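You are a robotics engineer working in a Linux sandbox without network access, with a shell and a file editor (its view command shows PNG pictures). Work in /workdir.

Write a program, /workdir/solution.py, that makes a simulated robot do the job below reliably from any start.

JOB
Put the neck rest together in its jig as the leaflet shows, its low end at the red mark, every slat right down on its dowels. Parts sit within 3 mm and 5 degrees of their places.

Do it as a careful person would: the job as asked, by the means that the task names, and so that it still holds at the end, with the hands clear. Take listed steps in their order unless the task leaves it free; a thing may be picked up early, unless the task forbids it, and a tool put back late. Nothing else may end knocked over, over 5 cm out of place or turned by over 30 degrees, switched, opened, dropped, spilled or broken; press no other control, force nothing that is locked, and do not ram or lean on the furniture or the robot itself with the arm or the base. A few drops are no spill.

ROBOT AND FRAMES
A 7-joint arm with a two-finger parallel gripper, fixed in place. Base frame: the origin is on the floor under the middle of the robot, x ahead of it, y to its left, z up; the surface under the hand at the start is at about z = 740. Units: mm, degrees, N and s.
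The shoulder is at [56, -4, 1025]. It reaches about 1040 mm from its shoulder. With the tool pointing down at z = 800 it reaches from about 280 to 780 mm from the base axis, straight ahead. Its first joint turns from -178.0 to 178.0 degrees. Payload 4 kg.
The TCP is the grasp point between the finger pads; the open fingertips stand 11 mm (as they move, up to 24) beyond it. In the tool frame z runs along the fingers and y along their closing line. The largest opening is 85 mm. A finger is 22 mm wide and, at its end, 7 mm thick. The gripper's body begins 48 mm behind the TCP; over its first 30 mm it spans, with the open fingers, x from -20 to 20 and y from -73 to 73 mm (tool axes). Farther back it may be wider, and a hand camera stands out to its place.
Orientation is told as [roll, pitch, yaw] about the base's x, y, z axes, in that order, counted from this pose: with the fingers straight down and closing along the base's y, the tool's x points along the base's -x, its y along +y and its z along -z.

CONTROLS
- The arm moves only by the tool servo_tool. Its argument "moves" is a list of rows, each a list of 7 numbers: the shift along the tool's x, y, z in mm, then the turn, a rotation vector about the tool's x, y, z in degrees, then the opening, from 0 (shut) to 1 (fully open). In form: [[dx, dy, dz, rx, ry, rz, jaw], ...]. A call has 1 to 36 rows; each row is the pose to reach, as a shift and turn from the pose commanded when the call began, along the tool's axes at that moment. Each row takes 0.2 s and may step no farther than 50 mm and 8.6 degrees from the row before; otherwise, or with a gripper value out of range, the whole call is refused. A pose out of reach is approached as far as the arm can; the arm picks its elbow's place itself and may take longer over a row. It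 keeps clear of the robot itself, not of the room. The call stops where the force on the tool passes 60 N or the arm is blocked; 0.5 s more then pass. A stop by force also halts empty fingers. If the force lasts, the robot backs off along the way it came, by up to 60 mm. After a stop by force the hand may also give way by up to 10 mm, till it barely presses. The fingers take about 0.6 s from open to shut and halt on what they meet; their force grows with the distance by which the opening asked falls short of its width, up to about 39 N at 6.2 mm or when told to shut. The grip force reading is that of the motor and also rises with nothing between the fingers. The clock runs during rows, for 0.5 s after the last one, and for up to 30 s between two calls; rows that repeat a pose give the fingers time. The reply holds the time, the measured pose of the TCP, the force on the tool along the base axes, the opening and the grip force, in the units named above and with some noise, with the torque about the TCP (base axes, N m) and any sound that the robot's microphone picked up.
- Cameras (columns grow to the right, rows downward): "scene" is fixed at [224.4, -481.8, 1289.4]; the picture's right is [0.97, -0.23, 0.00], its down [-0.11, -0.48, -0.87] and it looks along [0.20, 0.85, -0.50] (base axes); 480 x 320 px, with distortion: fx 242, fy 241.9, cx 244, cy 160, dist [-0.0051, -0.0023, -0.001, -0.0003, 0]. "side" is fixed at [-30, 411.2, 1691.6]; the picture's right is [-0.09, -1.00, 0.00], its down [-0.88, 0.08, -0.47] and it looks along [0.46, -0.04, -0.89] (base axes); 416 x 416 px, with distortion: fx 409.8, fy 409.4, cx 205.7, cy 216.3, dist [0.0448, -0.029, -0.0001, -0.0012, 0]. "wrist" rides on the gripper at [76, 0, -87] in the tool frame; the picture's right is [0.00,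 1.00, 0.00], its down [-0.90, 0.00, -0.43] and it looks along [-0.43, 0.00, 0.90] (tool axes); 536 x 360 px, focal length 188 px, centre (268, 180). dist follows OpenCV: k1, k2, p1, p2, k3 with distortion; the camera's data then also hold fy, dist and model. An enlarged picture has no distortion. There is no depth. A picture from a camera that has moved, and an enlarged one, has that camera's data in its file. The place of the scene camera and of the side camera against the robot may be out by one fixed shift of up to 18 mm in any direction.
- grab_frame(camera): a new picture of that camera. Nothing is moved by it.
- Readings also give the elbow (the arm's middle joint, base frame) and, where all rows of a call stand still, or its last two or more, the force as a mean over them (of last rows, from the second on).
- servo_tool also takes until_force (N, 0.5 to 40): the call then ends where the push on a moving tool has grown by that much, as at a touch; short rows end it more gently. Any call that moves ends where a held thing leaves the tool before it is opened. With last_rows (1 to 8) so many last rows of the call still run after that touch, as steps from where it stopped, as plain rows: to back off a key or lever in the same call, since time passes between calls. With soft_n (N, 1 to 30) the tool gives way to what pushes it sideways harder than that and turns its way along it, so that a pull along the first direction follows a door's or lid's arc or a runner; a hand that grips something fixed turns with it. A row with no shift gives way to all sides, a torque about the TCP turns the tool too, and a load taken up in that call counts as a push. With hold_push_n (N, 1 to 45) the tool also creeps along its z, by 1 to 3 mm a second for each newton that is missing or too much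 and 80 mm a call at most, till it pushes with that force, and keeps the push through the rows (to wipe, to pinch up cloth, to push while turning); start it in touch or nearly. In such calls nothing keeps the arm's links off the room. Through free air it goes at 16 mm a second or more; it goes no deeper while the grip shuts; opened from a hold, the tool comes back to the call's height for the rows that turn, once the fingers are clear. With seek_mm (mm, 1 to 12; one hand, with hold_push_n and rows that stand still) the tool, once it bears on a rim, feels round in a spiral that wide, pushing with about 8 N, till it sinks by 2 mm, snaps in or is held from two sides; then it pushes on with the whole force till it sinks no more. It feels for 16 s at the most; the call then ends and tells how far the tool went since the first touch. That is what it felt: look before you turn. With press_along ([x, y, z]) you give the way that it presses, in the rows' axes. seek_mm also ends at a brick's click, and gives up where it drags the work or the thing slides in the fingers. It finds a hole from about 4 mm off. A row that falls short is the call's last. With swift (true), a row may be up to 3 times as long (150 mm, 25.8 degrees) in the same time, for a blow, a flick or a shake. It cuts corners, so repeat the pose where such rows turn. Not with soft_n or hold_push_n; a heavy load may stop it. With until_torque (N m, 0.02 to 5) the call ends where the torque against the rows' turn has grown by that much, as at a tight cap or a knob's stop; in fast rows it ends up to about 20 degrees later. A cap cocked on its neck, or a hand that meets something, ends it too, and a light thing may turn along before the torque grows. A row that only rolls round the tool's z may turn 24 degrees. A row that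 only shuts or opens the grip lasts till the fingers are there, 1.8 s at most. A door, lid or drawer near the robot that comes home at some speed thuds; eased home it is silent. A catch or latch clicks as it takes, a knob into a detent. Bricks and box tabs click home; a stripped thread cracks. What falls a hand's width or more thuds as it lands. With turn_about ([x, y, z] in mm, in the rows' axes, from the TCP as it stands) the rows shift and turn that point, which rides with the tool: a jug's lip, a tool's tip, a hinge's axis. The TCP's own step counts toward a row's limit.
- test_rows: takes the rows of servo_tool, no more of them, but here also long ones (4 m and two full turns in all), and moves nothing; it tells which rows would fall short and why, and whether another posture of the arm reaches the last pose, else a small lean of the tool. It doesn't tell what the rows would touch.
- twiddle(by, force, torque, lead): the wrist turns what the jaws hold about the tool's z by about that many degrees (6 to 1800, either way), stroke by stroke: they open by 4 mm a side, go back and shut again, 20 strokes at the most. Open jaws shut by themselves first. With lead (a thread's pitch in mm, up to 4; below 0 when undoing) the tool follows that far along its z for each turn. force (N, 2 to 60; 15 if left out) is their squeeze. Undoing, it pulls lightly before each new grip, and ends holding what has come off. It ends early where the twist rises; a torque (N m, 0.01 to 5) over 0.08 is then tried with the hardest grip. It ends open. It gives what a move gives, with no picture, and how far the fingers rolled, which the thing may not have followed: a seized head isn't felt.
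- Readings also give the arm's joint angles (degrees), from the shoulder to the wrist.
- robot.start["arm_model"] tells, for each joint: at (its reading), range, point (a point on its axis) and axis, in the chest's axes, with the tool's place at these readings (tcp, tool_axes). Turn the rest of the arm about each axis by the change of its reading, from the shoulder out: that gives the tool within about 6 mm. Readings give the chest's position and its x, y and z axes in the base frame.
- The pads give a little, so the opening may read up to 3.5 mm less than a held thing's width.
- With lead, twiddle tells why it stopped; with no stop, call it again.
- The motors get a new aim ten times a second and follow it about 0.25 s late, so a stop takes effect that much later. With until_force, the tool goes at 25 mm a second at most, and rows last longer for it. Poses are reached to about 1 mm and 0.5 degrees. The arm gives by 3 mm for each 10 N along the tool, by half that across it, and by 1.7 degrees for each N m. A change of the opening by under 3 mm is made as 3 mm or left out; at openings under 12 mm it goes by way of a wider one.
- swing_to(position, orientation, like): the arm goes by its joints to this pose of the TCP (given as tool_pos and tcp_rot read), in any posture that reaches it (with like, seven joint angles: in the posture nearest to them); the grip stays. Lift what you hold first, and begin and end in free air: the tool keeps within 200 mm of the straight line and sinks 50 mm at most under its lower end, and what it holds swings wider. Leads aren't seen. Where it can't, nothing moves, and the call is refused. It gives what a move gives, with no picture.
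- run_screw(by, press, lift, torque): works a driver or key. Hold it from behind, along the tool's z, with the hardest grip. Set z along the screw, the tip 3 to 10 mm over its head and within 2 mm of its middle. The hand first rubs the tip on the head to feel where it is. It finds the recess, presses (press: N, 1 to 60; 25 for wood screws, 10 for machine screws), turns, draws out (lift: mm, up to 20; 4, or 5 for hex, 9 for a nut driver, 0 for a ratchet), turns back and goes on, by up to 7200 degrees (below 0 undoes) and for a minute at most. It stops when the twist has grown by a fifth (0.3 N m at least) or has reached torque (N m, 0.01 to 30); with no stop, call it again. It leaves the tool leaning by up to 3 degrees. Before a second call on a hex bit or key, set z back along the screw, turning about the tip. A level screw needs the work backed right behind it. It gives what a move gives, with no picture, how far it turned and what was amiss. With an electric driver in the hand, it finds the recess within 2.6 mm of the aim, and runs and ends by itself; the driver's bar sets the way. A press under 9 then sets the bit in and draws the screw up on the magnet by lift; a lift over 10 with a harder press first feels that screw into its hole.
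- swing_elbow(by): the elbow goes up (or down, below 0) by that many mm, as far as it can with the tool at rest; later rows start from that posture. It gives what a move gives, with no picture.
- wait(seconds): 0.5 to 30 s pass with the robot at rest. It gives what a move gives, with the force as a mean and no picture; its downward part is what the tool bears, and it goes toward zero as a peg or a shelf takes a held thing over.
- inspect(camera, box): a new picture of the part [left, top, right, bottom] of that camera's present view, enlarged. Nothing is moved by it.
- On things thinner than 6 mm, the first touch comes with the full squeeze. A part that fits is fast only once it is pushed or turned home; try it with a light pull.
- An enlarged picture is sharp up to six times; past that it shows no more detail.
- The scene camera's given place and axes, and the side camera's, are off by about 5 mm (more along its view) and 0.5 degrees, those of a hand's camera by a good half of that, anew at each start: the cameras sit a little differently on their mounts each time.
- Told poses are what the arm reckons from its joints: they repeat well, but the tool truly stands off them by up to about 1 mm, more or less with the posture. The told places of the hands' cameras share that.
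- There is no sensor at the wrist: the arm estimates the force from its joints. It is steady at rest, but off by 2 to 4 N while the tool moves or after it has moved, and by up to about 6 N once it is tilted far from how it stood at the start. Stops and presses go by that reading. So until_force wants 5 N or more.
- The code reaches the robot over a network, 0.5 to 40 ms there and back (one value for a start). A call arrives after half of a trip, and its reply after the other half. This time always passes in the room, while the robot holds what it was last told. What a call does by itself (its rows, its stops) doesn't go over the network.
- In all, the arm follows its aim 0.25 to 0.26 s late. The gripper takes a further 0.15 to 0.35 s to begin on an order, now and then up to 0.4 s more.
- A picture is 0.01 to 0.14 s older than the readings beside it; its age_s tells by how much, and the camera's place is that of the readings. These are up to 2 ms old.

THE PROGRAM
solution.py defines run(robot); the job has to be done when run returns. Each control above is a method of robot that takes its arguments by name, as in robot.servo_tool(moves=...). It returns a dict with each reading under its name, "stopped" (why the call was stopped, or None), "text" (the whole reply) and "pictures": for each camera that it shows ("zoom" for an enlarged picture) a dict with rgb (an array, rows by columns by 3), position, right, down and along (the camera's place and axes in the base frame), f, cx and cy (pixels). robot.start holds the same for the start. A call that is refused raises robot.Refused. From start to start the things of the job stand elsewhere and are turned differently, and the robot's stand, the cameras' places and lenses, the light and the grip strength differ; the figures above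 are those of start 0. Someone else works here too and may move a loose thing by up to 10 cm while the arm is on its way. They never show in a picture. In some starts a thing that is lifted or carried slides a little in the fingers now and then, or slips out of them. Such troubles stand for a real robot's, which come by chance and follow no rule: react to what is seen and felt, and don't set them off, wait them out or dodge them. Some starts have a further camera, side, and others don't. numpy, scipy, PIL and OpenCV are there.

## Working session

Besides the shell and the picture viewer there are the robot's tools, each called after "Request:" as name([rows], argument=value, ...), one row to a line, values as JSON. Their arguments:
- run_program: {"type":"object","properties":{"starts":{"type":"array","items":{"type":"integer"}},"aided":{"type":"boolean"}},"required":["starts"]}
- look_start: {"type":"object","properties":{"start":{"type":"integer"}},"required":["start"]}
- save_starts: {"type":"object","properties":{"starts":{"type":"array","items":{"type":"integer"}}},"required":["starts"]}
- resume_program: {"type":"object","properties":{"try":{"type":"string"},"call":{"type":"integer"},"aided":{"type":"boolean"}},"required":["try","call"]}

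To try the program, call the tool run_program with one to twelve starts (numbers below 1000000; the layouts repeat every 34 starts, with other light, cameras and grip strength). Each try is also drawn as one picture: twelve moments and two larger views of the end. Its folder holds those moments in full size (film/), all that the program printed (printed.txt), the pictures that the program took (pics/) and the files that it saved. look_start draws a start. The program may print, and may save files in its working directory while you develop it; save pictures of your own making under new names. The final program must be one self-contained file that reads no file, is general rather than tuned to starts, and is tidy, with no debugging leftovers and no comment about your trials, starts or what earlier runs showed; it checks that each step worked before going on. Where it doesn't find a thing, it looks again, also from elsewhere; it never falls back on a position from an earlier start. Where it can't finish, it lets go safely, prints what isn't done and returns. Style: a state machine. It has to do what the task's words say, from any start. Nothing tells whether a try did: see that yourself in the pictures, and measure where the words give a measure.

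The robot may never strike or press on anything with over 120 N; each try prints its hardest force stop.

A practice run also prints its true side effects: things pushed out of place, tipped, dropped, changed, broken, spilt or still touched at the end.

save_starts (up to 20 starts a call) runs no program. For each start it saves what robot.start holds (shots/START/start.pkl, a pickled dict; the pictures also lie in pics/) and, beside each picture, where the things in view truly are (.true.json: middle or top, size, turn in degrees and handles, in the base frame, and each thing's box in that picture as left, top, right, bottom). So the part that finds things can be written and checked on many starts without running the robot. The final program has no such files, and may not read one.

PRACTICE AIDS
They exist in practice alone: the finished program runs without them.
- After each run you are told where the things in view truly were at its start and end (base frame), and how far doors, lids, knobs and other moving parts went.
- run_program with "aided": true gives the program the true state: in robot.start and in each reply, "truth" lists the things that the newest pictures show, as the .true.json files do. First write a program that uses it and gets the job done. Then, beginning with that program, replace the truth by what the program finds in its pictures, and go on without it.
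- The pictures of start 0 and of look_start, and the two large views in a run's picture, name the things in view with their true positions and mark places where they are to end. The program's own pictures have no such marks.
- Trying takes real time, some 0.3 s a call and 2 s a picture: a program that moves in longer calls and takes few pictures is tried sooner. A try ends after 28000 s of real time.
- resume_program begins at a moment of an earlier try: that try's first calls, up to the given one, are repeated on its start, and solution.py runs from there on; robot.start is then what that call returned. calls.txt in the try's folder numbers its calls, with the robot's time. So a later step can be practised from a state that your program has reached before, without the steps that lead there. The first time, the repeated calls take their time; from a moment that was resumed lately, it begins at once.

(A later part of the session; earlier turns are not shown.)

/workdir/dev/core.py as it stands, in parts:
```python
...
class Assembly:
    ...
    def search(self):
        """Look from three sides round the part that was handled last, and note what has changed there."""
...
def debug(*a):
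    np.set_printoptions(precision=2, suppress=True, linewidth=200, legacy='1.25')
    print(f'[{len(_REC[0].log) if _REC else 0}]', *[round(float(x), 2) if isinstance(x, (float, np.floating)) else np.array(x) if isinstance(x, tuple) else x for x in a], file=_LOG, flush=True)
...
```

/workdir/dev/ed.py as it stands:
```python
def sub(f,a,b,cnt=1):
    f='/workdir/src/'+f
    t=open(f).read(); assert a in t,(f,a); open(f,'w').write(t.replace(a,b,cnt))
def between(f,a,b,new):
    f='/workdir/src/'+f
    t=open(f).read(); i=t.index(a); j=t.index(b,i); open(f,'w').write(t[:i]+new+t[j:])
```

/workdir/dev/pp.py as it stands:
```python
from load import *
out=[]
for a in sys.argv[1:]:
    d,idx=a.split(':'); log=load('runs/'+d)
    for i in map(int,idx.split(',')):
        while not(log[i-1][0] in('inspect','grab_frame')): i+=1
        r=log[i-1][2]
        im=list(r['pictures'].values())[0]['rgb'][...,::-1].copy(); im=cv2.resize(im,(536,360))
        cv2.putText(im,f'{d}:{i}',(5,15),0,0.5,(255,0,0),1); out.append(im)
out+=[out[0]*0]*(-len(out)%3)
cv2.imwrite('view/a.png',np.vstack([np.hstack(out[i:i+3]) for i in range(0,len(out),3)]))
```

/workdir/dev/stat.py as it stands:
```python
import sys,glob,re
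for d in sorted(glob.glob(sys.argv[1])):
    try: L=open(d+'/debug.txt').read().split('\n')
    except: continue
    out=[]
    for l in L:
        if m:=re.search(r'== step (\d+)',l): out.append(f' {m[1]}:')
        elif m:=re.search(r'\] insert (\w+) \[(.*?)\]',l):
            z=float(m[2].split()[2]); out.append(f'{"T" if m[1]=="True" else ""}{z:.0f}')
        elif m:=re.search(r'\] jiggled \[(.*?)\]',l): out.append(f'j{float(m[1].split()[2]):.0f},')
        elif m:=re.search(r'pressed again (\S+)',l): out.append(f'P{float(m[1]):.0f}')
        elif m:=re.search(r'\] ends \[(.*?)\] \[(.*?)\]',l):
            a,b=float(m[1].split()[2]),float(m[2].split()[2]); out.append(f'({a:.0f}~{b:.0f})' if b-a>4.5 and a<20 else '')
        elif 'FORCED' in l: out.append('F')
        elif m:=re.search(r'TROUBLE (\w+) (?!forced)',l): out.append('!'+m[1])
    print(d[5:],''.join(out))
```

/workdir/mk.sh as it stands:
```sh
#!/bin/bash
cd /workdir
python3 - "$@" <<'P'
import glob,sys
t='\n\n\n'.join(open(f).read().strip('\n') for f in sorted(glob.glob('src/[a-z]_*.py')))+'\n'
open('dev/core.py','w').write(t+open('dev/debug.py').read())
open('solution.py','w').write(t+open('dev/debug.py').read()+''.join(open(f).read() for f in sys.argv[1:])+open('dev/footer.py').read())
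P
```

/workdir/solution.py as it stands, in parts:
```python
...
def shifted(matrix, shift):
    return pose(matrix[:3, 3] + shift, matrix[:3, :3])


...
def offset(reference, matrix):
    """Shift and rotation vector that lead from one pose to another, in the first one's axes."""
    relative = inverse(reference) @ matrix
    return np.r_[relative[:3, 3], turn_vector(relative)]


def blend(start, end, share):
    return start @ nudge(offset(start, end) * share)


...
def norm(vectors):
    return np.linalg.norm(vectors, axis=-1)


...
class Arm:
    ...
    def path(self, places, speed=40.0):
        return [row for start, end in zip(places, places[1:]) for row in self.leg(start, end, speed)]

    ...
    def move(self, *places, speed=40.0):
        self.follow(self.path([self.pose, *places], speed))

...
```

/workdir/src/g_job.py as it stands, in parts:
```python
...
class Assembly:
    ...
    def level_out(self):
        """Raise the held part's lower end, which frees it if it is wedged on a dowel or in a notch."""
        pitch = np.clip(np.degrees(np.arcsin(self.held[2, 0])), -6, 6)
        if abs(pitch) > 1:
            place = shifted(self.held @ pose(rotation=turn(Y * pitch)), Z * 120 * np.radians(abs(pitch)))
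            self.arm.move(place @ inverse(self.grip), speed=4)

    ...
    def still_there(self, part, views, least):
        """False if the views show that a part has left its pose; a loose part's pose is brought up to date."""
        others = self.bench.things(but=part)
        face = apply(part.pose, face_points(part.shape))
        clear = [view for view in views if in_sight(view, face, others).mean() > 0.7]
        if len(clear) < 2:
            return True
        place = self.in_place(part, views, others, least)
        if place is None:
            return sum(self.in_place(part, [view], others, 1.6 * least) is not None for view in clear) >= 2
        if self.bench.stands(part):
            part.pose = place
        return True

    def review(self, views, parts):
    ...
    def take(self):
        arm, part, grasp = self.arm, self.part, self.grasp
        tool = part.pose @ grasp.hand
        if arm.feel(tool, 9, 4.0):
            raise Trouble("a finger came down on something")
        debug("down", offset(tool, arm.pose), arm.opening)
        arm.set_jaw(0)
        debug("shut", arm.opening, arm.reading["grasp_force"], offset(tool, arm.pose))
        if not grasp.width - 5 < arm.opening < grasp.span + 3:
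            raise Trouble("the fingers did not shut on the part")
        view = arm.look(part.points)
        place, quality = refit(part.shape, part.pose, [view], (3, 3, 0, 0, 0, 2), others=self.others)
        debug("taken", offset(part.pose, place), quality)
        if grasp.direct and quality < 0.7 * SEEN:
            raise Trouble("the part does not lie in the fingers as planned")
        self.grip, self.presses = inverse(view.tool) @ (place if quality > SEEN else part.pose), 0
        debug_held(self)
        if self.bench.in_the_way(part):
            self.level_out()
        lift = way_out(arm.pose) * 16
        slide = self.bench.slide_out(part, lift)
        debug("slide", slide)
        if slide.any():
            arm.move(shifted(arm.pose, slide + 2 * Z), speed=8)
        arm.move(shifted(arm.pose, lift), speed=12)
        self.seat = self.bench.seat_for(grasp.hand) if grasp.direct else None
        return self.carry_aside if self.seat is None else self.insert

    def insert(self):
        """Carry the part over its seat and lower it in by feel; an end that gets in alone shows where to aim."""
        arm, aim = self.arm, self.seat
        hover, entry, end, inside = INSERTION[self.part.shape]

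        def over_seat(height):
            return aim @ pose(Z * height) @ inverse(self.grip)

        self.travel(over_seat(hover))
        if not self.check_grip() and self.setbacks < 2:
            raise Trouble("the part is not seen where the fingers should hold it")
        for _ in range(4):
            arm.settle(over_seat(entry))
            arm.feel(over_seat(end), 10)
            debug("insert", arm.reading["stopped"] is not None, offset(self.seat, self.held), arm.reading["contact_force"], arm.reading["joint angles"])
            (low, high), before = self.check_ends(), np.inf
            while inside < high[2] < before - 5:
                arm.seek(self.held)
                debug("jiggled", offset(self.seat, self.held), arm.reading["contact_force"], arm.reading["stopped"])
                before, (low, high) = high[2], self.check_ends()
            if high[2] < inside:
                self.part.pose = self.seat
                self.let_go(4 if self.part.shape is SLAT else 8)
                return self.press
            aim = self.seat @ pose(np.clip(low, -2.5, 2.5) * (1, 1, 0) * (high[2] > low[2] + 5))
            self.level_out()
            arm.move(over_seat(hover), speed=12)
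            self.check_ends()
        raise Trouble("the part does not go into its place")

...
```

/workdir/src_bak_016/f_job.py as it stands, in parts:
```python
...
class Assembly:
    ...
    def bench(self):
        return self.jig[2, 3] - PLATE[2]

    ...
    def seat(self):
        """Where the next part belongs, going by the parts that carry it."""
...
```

```bash
cd /workdir && python3 dev/stat.py 'runs/03[23]*' | cut -c1-200; python3 dev/pp.py 033_start102:169,172,179,181
```

```text
032_start30  0:0 1:T0 2:0 3:0 4:7 5:8 6:8 7:8 8:7 9:7 10:7
032_start31  0:!insert 0: 0: 0:!insert 1:T4j-1,!insert 1: 1: 1:T4(1~8)j-1, 2:-0 3:-0 4:8 5:8 6:7 7:7(5~10) 8:8 9:8 10:!insert 10:8
032_start32  0:-0 1:-0 2:T12j-1,!insert 3:T12j-1, 4:7 5:7 6:8 7:8 8:7 9:8 10:7
032_start33  0:-0 1:-0 2:-0 3:-0 4:8 5:8 6:8 7:8 8:8 9:8 10:8
032_start36  0:T4(1~7)j-0, 1:!approach 1:-0 2:-0 3:T12j-2,!insert 4:8 5:8 6:8 7:7 8:7 9:7 10:7
032_start39  0:0 1:-0 2:0 3:T13j0, 4:7 5:8 6:8 7:7 8:7 9:7 10:8
032_start44  0:0(-2~3) 1:T3j-1, 2:-0 3:-0 4:8 5:8 6:8 7:8 8:8 9:7 10:8
032_start82  0:0 1:-2 2:-0 3:-0 4:!approach 4:7 5:8 6:8 7:!insert 7:8 8:7 9:7(5~9) 10:!insert 10:8
033_start101  0:0 1:-0 2:-0 3:-0 4:8 5:8 6:7 7:8 8:7 9:7 10:8
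033_start102  0:!approach 0:T8j-0, 1:T3(-3~10)j-2, 2:0 3:T14j-0, 4:8 5:9(4~15)j10,(5~16)9(4~14)j1,!verify 5:9(4~14)j-1,!verify 5:10(8~13)j11,P12!press 5:T20(7~27)j6,(3~12)j-2,(-3~2) 6:8(5~11) 7:8(5~11
033_start103  0:!insert 0:T4(1~7)j-1, 1:!insert 1:!take 1:!take 1: 1:!insert 1:0 2:T4(0~6)j3,(0~6)T3j2, 3: 3:!insert 3:-0 4:8 5:8 6:7 7:8(4~12)j8,(5~11) 8:9(4~14)j3, 9:!take 9:T14(10~17)j-0, 10:7
033_start104  0:-1 1:-0 2:!insert 2:-0 3:-0 4:7 5:7 6:8 7:!approach 7:!insert 7:8 8:7 9:8 10:8
033_start105  0:!insert 0:-1 1:-0 2:!insert 2:1 3:T5j-2, 4:7 5:8 6:!approach 6:7 7:8 8:10(6~13)j7,(3~11) 9:8 10:8(3~13)j-1,
033_start106  0:0 1:-0 2:0 3:T13j0, 4:8 5:8 6:7 7:8 8:7 9:7 10:8
033_start107  0:!approach 0: 0:-0 1:-0 2:0 3:-0 4:8 5:8 6:8 7:8 8:7 9:7 10:7
033_start108  0:T4(1~8)j-0, 1:!insert 1: 1:-0(-3~2) 2:T11j-3, 3:-0 4:7 5:7 6:8 7:8 8:7 9:8 10:7
033_start109  0:-1 1:T4(1~7)j-1, 2:0 3:0 4:8 5:8 6:7 7:7 8:8 9:8 10:7
033_start110  0:0 1:-0 2:-0 3:-0 4:7 5:7 6:8 7:8 8:7 9:8 10:7
033_start111  0:T8j0, 1:0 2:T12j0, 3:-0 4:7 5:7 6:8 7:8 8:7 9:8 10:T14j1,
033_start32  0:T4(1~6)j0, 1:-0 2:0 3:-0 4:7 5:8 6:8 7:8 8:8 9:7 10:7
```

View /workdir/view/a.png

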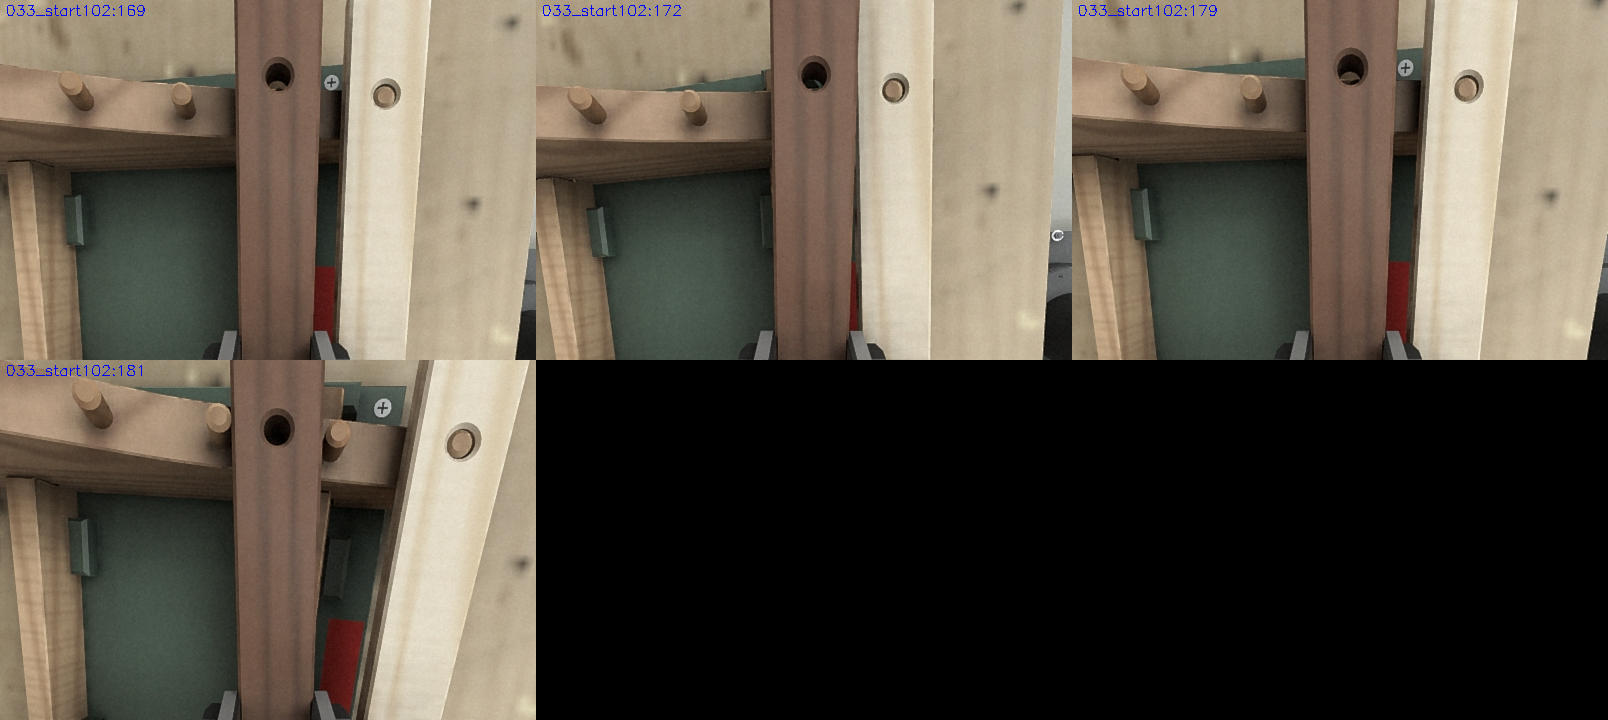

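```bash
cd /workdir && cat dev/miss_main.py dev/drop_main.py dev/cfg.py; grep -h -A1 "jiggled" runs/029*/debug.txt runs/03*/debug.txt | grep ends | awk '{print}' | python3 -c "
import sys,re,numpy as np
r=[]
for l in sys.stdin:
    v=[list(map(float,m.split())) for m in re.findall(r'\[([-\d. ]+)\]',l)[1:]]
    r.append((max(abs(v[0][1]),abs(v[1][1])),max(abs(v[0][0]),abs(v[1][0])),v[1][2]))
r=np.array(r); r=r[r[:,2]<11.5]
print(np.sort(r[:,0]).round(1)); print(np.sort(r[:,1]).round(1))"; grep -E "TROUBLE|== step|astray|put down|rediscover" runs/033_start103/debug.txt | cut -c1-150
```

```text
# ---- forced aiming errors (development only)
_seat_for = Bench.seat_for
_take = Assembly.take
_rng = np.random.default_rng(5)
def _bad_take(self):
    nxt = _take(self)
    if self.seat is not None:
        true, a = self.seat, _rng.uniform(0, 360)
        self._true = true
        self.seat = true @ level_pose(*(turn(Z * a) @ X * 2.6)[:2], 0, _rng.normal(0, 0.5))
        debug('AIM OFF', offset(true, self.seat))
    return nxt
_bad_take.__name__ = 'take'
Assembly.take = _bad_take
_press = Assembly.press
def _fix_press(self):
    self.part.pose = self.seat = self._true
    return _press(self)
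_fix_press.__name__ = 'press'
Assembly.press = _fix_press


# ---- forced drops (development only)
_travel = Assembly.travel
_state = {}
def _dropping_travel(self, goal, **kw):
    if 'rng' not in _state:
        _state['rng'] = rng = np.random.default_rng(int(self.arm.robot.start['pictures']['wrist']['rgb'].sum()) + SEED)
        _state['steps'] = PICK(rng)
        debug('DROP STEPS', _state['steps'])
    if self.grip is not None and self.seat is not None and self.bench.step in _state['steps']:
        _state['steps'].remove(self.bench.step)
        arm, rng = self.arm, _state['rng']
        points = np.vstack([hand_points(round(arm.opening)), apply(self.grip, self.part.shape.points)])
        rows = self.bench.route(goal, points, self.part, 20.0 if self.part.shape is CHEEK else 25.0)
        k = min(int(rng.integers(4, len(rows) + 1)), 35)
        start = arm.pose
        rows = rows[:k]
        if TOPPLE(self):
            arm.follow(rows)
            held = self.held
            side = rng.choice([-1, 1])
            arm.move(shifted(held @ roll(35 * side) @ inverse(self.grip), 6 * Z))
        else:
            arm.reading = arm.robot.servo_tool(moves=[[*offset(start, p).tolist(), 0.0 if i < k - 3 else (arm.opening + 8) / 85] for i, p in enumerate(rows)])
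        arm.set_jaw(self.grasp.width + 8)
        debug('FORCED DROP', k, len(rows), arm.opening, self.held[:3, 3])
        self.part.pose, self.grip = self.held, None
        raise Trouble('forced drop')
    return _travel(self, goal, **kw)
Assembly.travel = _dropping_travel

SEED = 3
def PICK(rng): return {int(rng.integers(0, 2)), int(rng.integers(2, 4)), *map(int, rng.choice(range(4, 11), 3, replace=False))}
def TOPPLE(job): return False
[ 0.1  0.2  0.3  0.3  0.4  0.4  0.4  0.4  0.5  0.5  0.6  0.6  0.6  0.7
  0.7  0.7  0.8  0.8  0.9  1.1  1.1  1.1  1.2  1.4  1.4  1.4  1.4  1.5
  1.6  1.6  1.6  1.7  1.7  1.9  1.9  2.   2.1  2.1  2.2  2.5  2.6  2.6
  2.7  2.7  2.7  2.8  2.9  3.   3.1  3.1  3.1  3.2  3.3  3.3  3.5  3.6
  3.7  3.7  3.9  4.1  4.3  4.3  4.6  4.6  4.8  5.   5.4  5.8  5.8  7.4
 17.3 18.3]
[ 0.   0.   0.   0.1  0.1  0.1  0.2  0.2  0.3  0.3  0.3  0.4  0.4  0.4
  0.4  0.5  0.5  0.5  0.5  0.6  0.6  0.7  0.8  0.8  0.8  0.8  0.9  1.
  1.   1.   1.   1.   1.1  1.1  1.1  1.1  1.1  1.2  1.2  1.2  1.2  1.3
  1.3  1.4  1.5  1.5  1.5  1.7  1.8  1.8  1.9  1.9  2.   2.   2.   2.1
  2.3  2.4  2.5  2.5  2.7  2.7  2.7  3.   3.   3.2  3.2  3.7  3.7  3.9
 13.7 19.6]
[31] == step 0 stretcher [475.68 372.36 739.2 ] roll -0.0 hand [-7.45  0.   34.33] [ 0.31 -0.   -0.95] 20.0 4.86 True 0 0
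[40] TROUBLE insert the part slipped out of the fingers time: 89.4 | tool_pos: [469.8, 366.4, 825.4] | tcp_rot: [0.0, 18.1, -176.4] | contact_force: [
[47] astray stretcher [468.73 377.22 739.2 ] -3.85 -0.0 0.38 [0.37 0.37 0.37 0.37 0.37 0.37]
[47] rediscover stretcher [(array([468.73, 377.22, 752.08]), 0, 0.38), (array([468.73, 377.22, 752.08]), 0, 0.38)]
[47] == step 0 stretcher [550.32 406.14 739.2 ] roll 0.0 hand [-7.45  0.   38.33] [ 0.31 -0.   -0.95] 20.0 6.16 True 0 0
[72] == step 1 stretcher [468.73 377.22 739.2 ] roll -0.0 hand [-7.45  0.   34.33] [ 0.31 -0.   -0.95] 26.0 1.86 True 0 0
[82] TROUBLE insert the part slipped out of the fingers time: 200.9 | tool_pos: [455.5, 223.1, 820.0] | tcp_rot: [0.4, 17.9, -106.1] | contact_force: 
[90] astray stretcher [475.94 248.64 769.78] -131.15 -110.37 0.43 [0.43 0.43 0.43 0.43 0.43 0.43]
[90] rediscover stretcher [(array([485.02, 240.68, 765.3 ]), -110, 0.43)]
[90] == step 1 stretcher [475.94 248.64 769.78] roll -110.37 hand [117.75 -20.32  37.67] [ 0.    0.91 -0.42] 18.5 30.31 False -90 0
[98] TROUBLE take a finger came down on something time: 256.0 | tool_pos: [430.8, 132.9, 783.4] | tcp_rot: [-0.1, -45.7, 139.5] | contact_force: [-2.5
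[106] astray stretcher [476.3  248.71 769.66] -131.17 -111.8 0.44 [0.45 0.45 0.45 0.45 0.45 0.45]
[106] rediscover stretcher [(array([485.3 , 240.83, 764.88]), -112, 0.44), (array([485.29, 240.83, 764.88]), -112, 0.44)]
[106] == step 1 stretcher [476.3  248.71 769.66] roll -111.8 hand [  7.28 -24.8   14.  ] [-0.31  0.95 -0.  ] 36.0 33.61 False -90 -90
[115] TROUBLE take the part slipped out of the fingers time: 306.7 | tool_pos: [493.3, 224.3, 803.2] | tcp_rot: [-22.6, 16.1, -138.0] | contact_force:
[122] astray stretcher [476.74 247.8  759.98] 47.22 91.26 0.4 [0.4 0.4 0.4 0.4 0.4 0.4]
[122] rediscover stretcher [(array([486.19, 239.05, 759.7 ]), 91, 0.4), (array([486.26, 239.27, 772.13]), -99, 0.16)]
[122] == step 1 stretcher [476.74 247.8  759.98] roll 91.26 hand [-117.75   18.64   42.34] [ 0.   -0.71 -0.71] 18.5 26.99 False 90 0
[132] put down at [-15. 180. -12.] -180.0 0.0
[149] astray stretcher [506.97 382.49 739.2 ] -0.33 0.0 0.28 [0.29 0.29 0.29 0.28 0.28 0.28]
[149] rediscover stretcher [(array([506.97, 382.49, 752.08]), 0, 0.28), (array([506.97, 382.49, 752.08]), 0, 0.28), (array([506.97, 382.48, 752.08]), 
[149] == step 1 stretcher [506.97 382.48 739.2 ] roll -0.0 hand [ 7.45 -0.   34.33] [-0.31  0.   -0.95] 26.0 1.76 True 0 0
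[159] TROUBLE insert the part slipped out of the fingers time: 443.2 | tool_pos: [491.0, 351.1, 820.7] | tcp_rot: [0.2, 18.1, -165.6] | contact_force:
[166] astray stretcher [501.44 367.39 739.2 ] 4.57 0.0 0.3 [0.3 0.3 0.3 0.3 0.3 0.3]
[166] rediscover stretcher [(array([501.44, 367.39, 752.08]), 0, 0.3), (array([501.44, 367.39, 752.08]), 0, 0.3)]
[166] == step 1 stretcher [501.44 367.39 739.2 ] roll 0.0 hand [-7.45  0.   34.33] [ 0.31 -0.   -0.95] 24.0 2.66 True 0 0
[189] == step 2 cheek [491.38 591.9  739.2 ] roll -0.0 hand [17.6   0.   59.22] [ 0.31 -0.   -0.95] 30.0 2.98 True 0 0
[222] == step 3 cheek [595.71 665.96 739.2 ] roll 0.0 hand [-27.8   0.   43.1] [ 0.74 -0.   -0.67] 30.0 31.95 False 0 0
[230] put down at [ 13.25 180.   -12.  ] 0.0 0.0
[243] astray cheek [535.53 380.94 739.2 ] 0.58 0.0 0.29 [0.3  0.11 0.09 0.04 0.04 0.04]
[243] rediscover cheek [(array([552.28, 381.11, 775.88]), 0, 0.29), (array([552.28, 381.11, 775.88]), 0, 0.29), (array([552.28, 381.11, 775.88]), 0, 0
[243] == step 3 cheek [535.53 380.94 739.2 ] roll 0.0 hand [17.6   0.   59.22] [ 0.31 -0.   -0.95] 30.0 1.15 True 0 0
[254] TROUBLE insert the part slipped out of the fingers time: 697.2 | tool_pos: [552.8, 380.7, 875.4] | tcp_rot: [0.0, 18.1, -179.1] | contact_force:
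[262] astray cheek [535.23 380.54 739.2 ] 0.99 0.0 0.29 [0.3  0.19 0.08 0.05 0.05 0.04]
[262] rediscover cheek [(array([551.98, 380.83, 775.88]), 0, 0.29), (array([551.98, 380.83, 775.88]), 0, 0.29)]
[262] == step 3 cheek [535.23 380.54 739.2 ] roll 0.0 hand [14.88  0.   59.4 ] [ 0.42 -0.   -0.91] 30.0 2.55 True 0 0
[283] == step 4 pale [515.83  18.19 739.2 ] roll 0.0 hand [ 4.08 -0.   27.05] [-0.17  0.   -0.98] 39.0 4.25 True 0 0
[304] == step 5 dark [518.18 540.92 739.2 ] roll 0.0 hand [-7.26  0.   27.75] [ 0.31 -0.   -0.95] 39.0 2.86 True 0 0
[326] == step 6 pale [552.94 -44.62 739.2 ] roll 0.0 hand [-4.08  0.   27.05] [ 0.17 -0.   -0.98] 39.0 3.99 True 0 0
[348] == step 7 pale [ 649.03 -271.3   739.2 ] roll -0.0 hand [-7.26  0.   27.75] [ 0.31 -0.   -0.95] 39.0 2.8 True 0 0
[375] == step 8 pale [507.4  485.99 739.2 ] roll 0.0 hand [-7.26  0.   27.75] [ 0.31 -0.   -0.95] 39.0 2.79 True 0 0
[397] == step 9 dark [ 518.61 -166.87  739.2 ] roll 0.0 hand [-4.08  0.   27.05] [ 0.17 -0.   -0.98] 39.0 3.29 True 0 0
[408] TROUBLE take the part slipped out of the fingers time: 1016.9 | tool_pos: [515.0, -167.0, 782.7] | tcp_rot: [-0.1, 10.1, -179.9] | contact_force
[415] astray dark [ 518.07 -166.47  739.2 ] 0.09 0.0 0.59 [0.63 0.62 0.62 0.62 0.62 0.62]
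[415] rediscover dark [(array([ 518.07, -166.47,  746.7 ]), 0, 0.59), (array([ 518.07, -166.47,  746.7 ]), 0, 0.59), (array([ 518.07, -166.47,  746.7 
[415] == step 9 dark [ 518.07 -166.47  739.2 ] roll 0.0 hand [-4.08  0.   30.55] [ 0.17 -0.   -0.98] 39.0 4.36 True 0 0
[440] == step 10 pale [ 478.76 -105.04  739.2 ] roll -0.0 hand [-0.82  0.   25.87] [ 0.03 -0.   -1.  ] 39.0 4.65 True 0 0
```

```bash
cd /workdir && cat > dev/t12.py <<'E'
import re,glob,numpy as np
np.set_printoptions(precision=2,suppress=True,linewidth=200)
rows=[]
for d in sorted(glob.glob('runs/03[023]*')):
    L=open(d+'/debug.txt').read().split('\n')
    res={};step=None
    for i,l in enumerate(L):
        m=re.search(r'== step (\d+)',l)
        if m:
            s=int(m[1])
            if step is not None and s==step+1:
                mm=re.search(r'in place (\w+) \[(.*?)\]',L[i-1]) or re.search(r'in place (\w+) \[(.*?)\]',L[i-2])
                if mm: res[step]=np.array(list(map(float,mm[2].split())))
            step=s
    if not all(k in res for k in range(10)): continue
    a=np.degrees((res[2][0]-res[3][0])/200)
    st=(res[0][5]+res[1][5])/2
    r=np.array([res[k][5] for k in range(4,10)])
    rows.append((a,st,r.mean(),r[0],r[1:].mean(),r.std()))
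    print(d[5:],np.array([a,st]),r,np.array([res[2][0],res[3][0],res[2][1],res[3][1],res[2][5],res[3][5]]))
rows=np.array(rows)
print(rows.std(0),rows.mean(0)); print(np.corrcoef(rows.T)); print(np.linalg.lstsq(rows[:,:2],rows[:,2],rcond=None)[:2])
E
python3 dev/t12.py
```

```text
030_start11 [-0.1  -0.04] [ 0.04 -0.02  0.12  0.09  0.16 -0.06] [-0.09  0.27 -0.04 -0.14 -0.04  0.01]
030_start13 [-0.1  -0.04] [ 0.19  0.07 -0.1   0.06  0.06  0.09] [-0.08  0.28  0.12  0.31 -0.03  0.16]
030_start15 [ 0.3  -0.19] [-0.01 -0.06 -0.1  -0.19 -0.16 -0.1 ] [ 0.93 -0.11  0.34  0.6  -0.28 -0.27]
030_start16 [ 0.05 -0.1 ] [-0.06 -0.07  0.02  0.07  0.09 -0.04] [ 0.54  0.36 -0.01 -0.51 -0.03 -0.22]
030_start18 [0.13 0.15] [-0.16 -0.12 -0.22  0.02 -0.    0.03] [ 0.38 -0.06 -0.31 -0.13  0.35 -0.12]
030_start20 [-0.05 -0.04] [ 0.02  0.05 -0.03 -0.06  0.    0.05] [ 0.46  0.63  0.12  0.18  0.23 -0.55]
030_start21 [ 0.29 -0.05] [-0.39 -0.3  -0.34 -0.24 -0.22 -0.21] [ 1.27  0.27 -0.12 -0.13 -0.52 -0.44]
030_start8 [-0.02 -0.07] [-0.21  0.17  0.01  0.04 -0.08 -0.02] [-0.34 -0.27  0.04  0.06 -0.33 -0.17]
032_start30 [-0.08  0.1 ] [ 0.2  -0.11 -0.01 -0.01 -0.01 -0.06] [ 0.05  0.33  0.26 -0.01 -0.55 -0.15]
032_start31 [-0.07 -0.04] [-0.04  0.26  0.04  0.05  0.1   0.05] [-0.35 -0.09 -0.91 -0.45 -0.06  0.07]
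032_start32 [ 0.38 -0.04] [-0.26 -0.18 -0.1  -0.23 -0.35 -0.11] [ 0.32 -0.99  0.33 -0.29  0.01 -0.13]
032_start33 [-0.07 -0.04] [0.12 0.18 0.04 0.12 0.09 0.28] [-0.17  0.09  0.34  0.19 -0.18 -0.19]
032_start36 [0.28 0.06] [-0.11 -0.09  0.05  0.05  0.13  0.08] [ 0.44 -0.52  0.22 -0.12  0.29 -0.32]
032_start39 [0.16 0.08] [-0.32 -0.19 -0.22 -0.19 -0.21 -0.18] [ 0.7   0.15  0.12  0.52 -0.32 -0.45]
032_start44 [ 0.24 -0.01] [-0.2   0.03 -0.05 -0.   -0.06 -0.04] [ 0.7  -0.14 -0.2   0.47  0.03  0.08]
032_start82 [-0.07  0.  ] [-0.2   0.07 -0.02 -0.1   0.03  0.27] [ 0.    0.25  0.46 -0.29 -0.13 -0.09]
033_start101 [-0.1   0.07] [ 0.17  0.16 -0.02 -0.02  0.03  0.15] [ 0.05  0.41 -0.33 -0.23  0.11 -0.12]
033_start102 [0.5  0.15] [-0.34 -0.73 -0.56 -0.44 -0.62 -0.51] [ 1.08 -0.67 -0.2  -0.25 -0.03 -0.31]
033_start103 [-0.49  0.15] [0.21 0.32 0.43 0.31 0.34 0.67] [-1.4   0.3   0.04  0.54  0.75  0.25]
033_start104 [ 0.01 -0.12] [-0.11  0.11  0.07 -0.01  0.06  0.09] [-0.12 -0.14 -0.26 -0.63 -0.45 -0.13]
033_start105 [-0.34  0.14] [0.47 0.16 0.35 0.16 0.52 0.51] [-0.84  0.35 -0.02 -0.23  0.54  0.08]
033_start106 [ 0.25 -0.28] [-0.4  -0.24 -0.06 -0.11 -0.12 -0.17] [ 0.28 -0.58  0.07 -0.16 -0.17 -0.41]
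033_start107 [-0.01  0.09] [ 0.13 -0.25 -0.08 -0.18 -0.19 -0.2 ] [ 0.21  0.26  0.57 -0.01 -0.15  0.02]
033_start108 [-0.53  0.12] [0.09 0.25 0.38 0.37 0.29 0.3 ] [-1.42  0.43 -0.14 -0.58  0.16  0.39]
033_start109 [ 0.17 -0.15] [-0.09 -0.46  0.02  0.02 -0.1  -0.12] [-0.38 -0.98  0.67  0.16 -0.24  0.04]
033_start110 [-0.19  0.13] [ 0.07  0.19  0.   -0.04  0.02  0.08] [-0.04  0.61 -0.48 -0.27 -0.12  0.14]
033_start111 [-0.02  0.07] [-0.15 -0.03  0.03 -0.05 -0.06 -0.05] [ 0.1   0.17  0.75  0.07  0.05 -0.24]
033_start32 [ 0.16 -0.03] [-0.    0.08 -0.04 -0.08 -0.08 -0.05] [ 0.9   0.35 -0.32 -0.54 -0.09  0.  ]
[0.24 0.11 0.18 0.2  0.19 0.03] [ 0.02  0.   -0.02 -0.05 -0.01  0.09]
[[ 1.   -0.39 -0.88 -0.73 -0.87 -0.22]
 [-0.39  1.    0.23  0.36  0.19  0.17]
 [-0.88  0.23  1.    0.78  0.99  0.17]
 [-0.73  0.36  0.78  1.    0.68  0.19]
 [-0.87  0.19  0.99  0.68  1.    0.16]
 [-0.22  0.17  0.17  0.19  0.16  1.  ]]
(array([-0.72, -0.22]), array([0.19]))
```

```bash
cd /workdir && cat > /tmp/e1.py <<'E'
import sys; sys.path.insert(0,'dev')
from ed import *
sub('g_job.py','''            if high[2] < inside:
''','''            if high[2] < inside and max(norm(low[:2]), norm(high[:2])) < 10:
''')
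sub('g_job.py','''            self.level_out()
            arm.move(over_seat(hover), speed=12)
''','''            self.level_out()
            rise = hover - offset(self.seat, self.held)[2]
            arm.move(shifted(arm.pose, self.seat[:3, 2] * rise), over_seat(hover), speed=12)
''')
sub('g_job.py','''        part.pose = place
        bench.loose.remove(part)
''','''        part.pose = blend(part.pose, place, 0.4)    # a joint's play is less than a picture's error
        bench.loose.remove(part)
''')
E
python3 /tmp/e1.py; ./mk.sh; grep -n "if high\[2\] < inside" -B8 -A12 solution.py | head -40
```

```text
1623-            arm.settle(over_seat(entry))
1624-            arm.feel(over_seat(end), 10)
1625-            debug("insert", arm.reading["stopped"] is not None, offset(self.seat, self.held), arm.reading["contact_force"], arm.reading["joint angles"])
1626-            (low, high), before = self.check_ends(), np.inf
1627-            while inside < high[2] < before - 5:
1628-                arm.seek(self.held)
1629-                debug("jiggled", offset(self.seat, self.held), arm.reading["contact_force"], arm.reading["stopped"])
1630-                before, (low, high) = high[2], self.check_ends()
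1631:            if high[2] < inside and max(norm(low[:2]), norm(high[:2])) < 10:
1632-                self.part.pose = self.seat
1633-                self.let_go(4 if self.part.shape is SLAT else 8)
1634-                return self.press
1635-            aim = self.seat @ pose(np.clip(low, -2.5, 2.5) * (1, 1, 0) * (high[2] > low[2] + 5))
1636-            self.level_out()
1637-            rise = hover - offset(self.seat, self.held)[2]
1638-            arm.move(shifted(arm.pose, self.seat[:3, 2] * rise), over_seat(hover), speed=12)
1639-            self.check_ends()
1640-        raise Trouble("the part does not go into its place")
1641-
1642-    def revisit(self):
1643-        """Go back to a part that lies in its seat already."""
```

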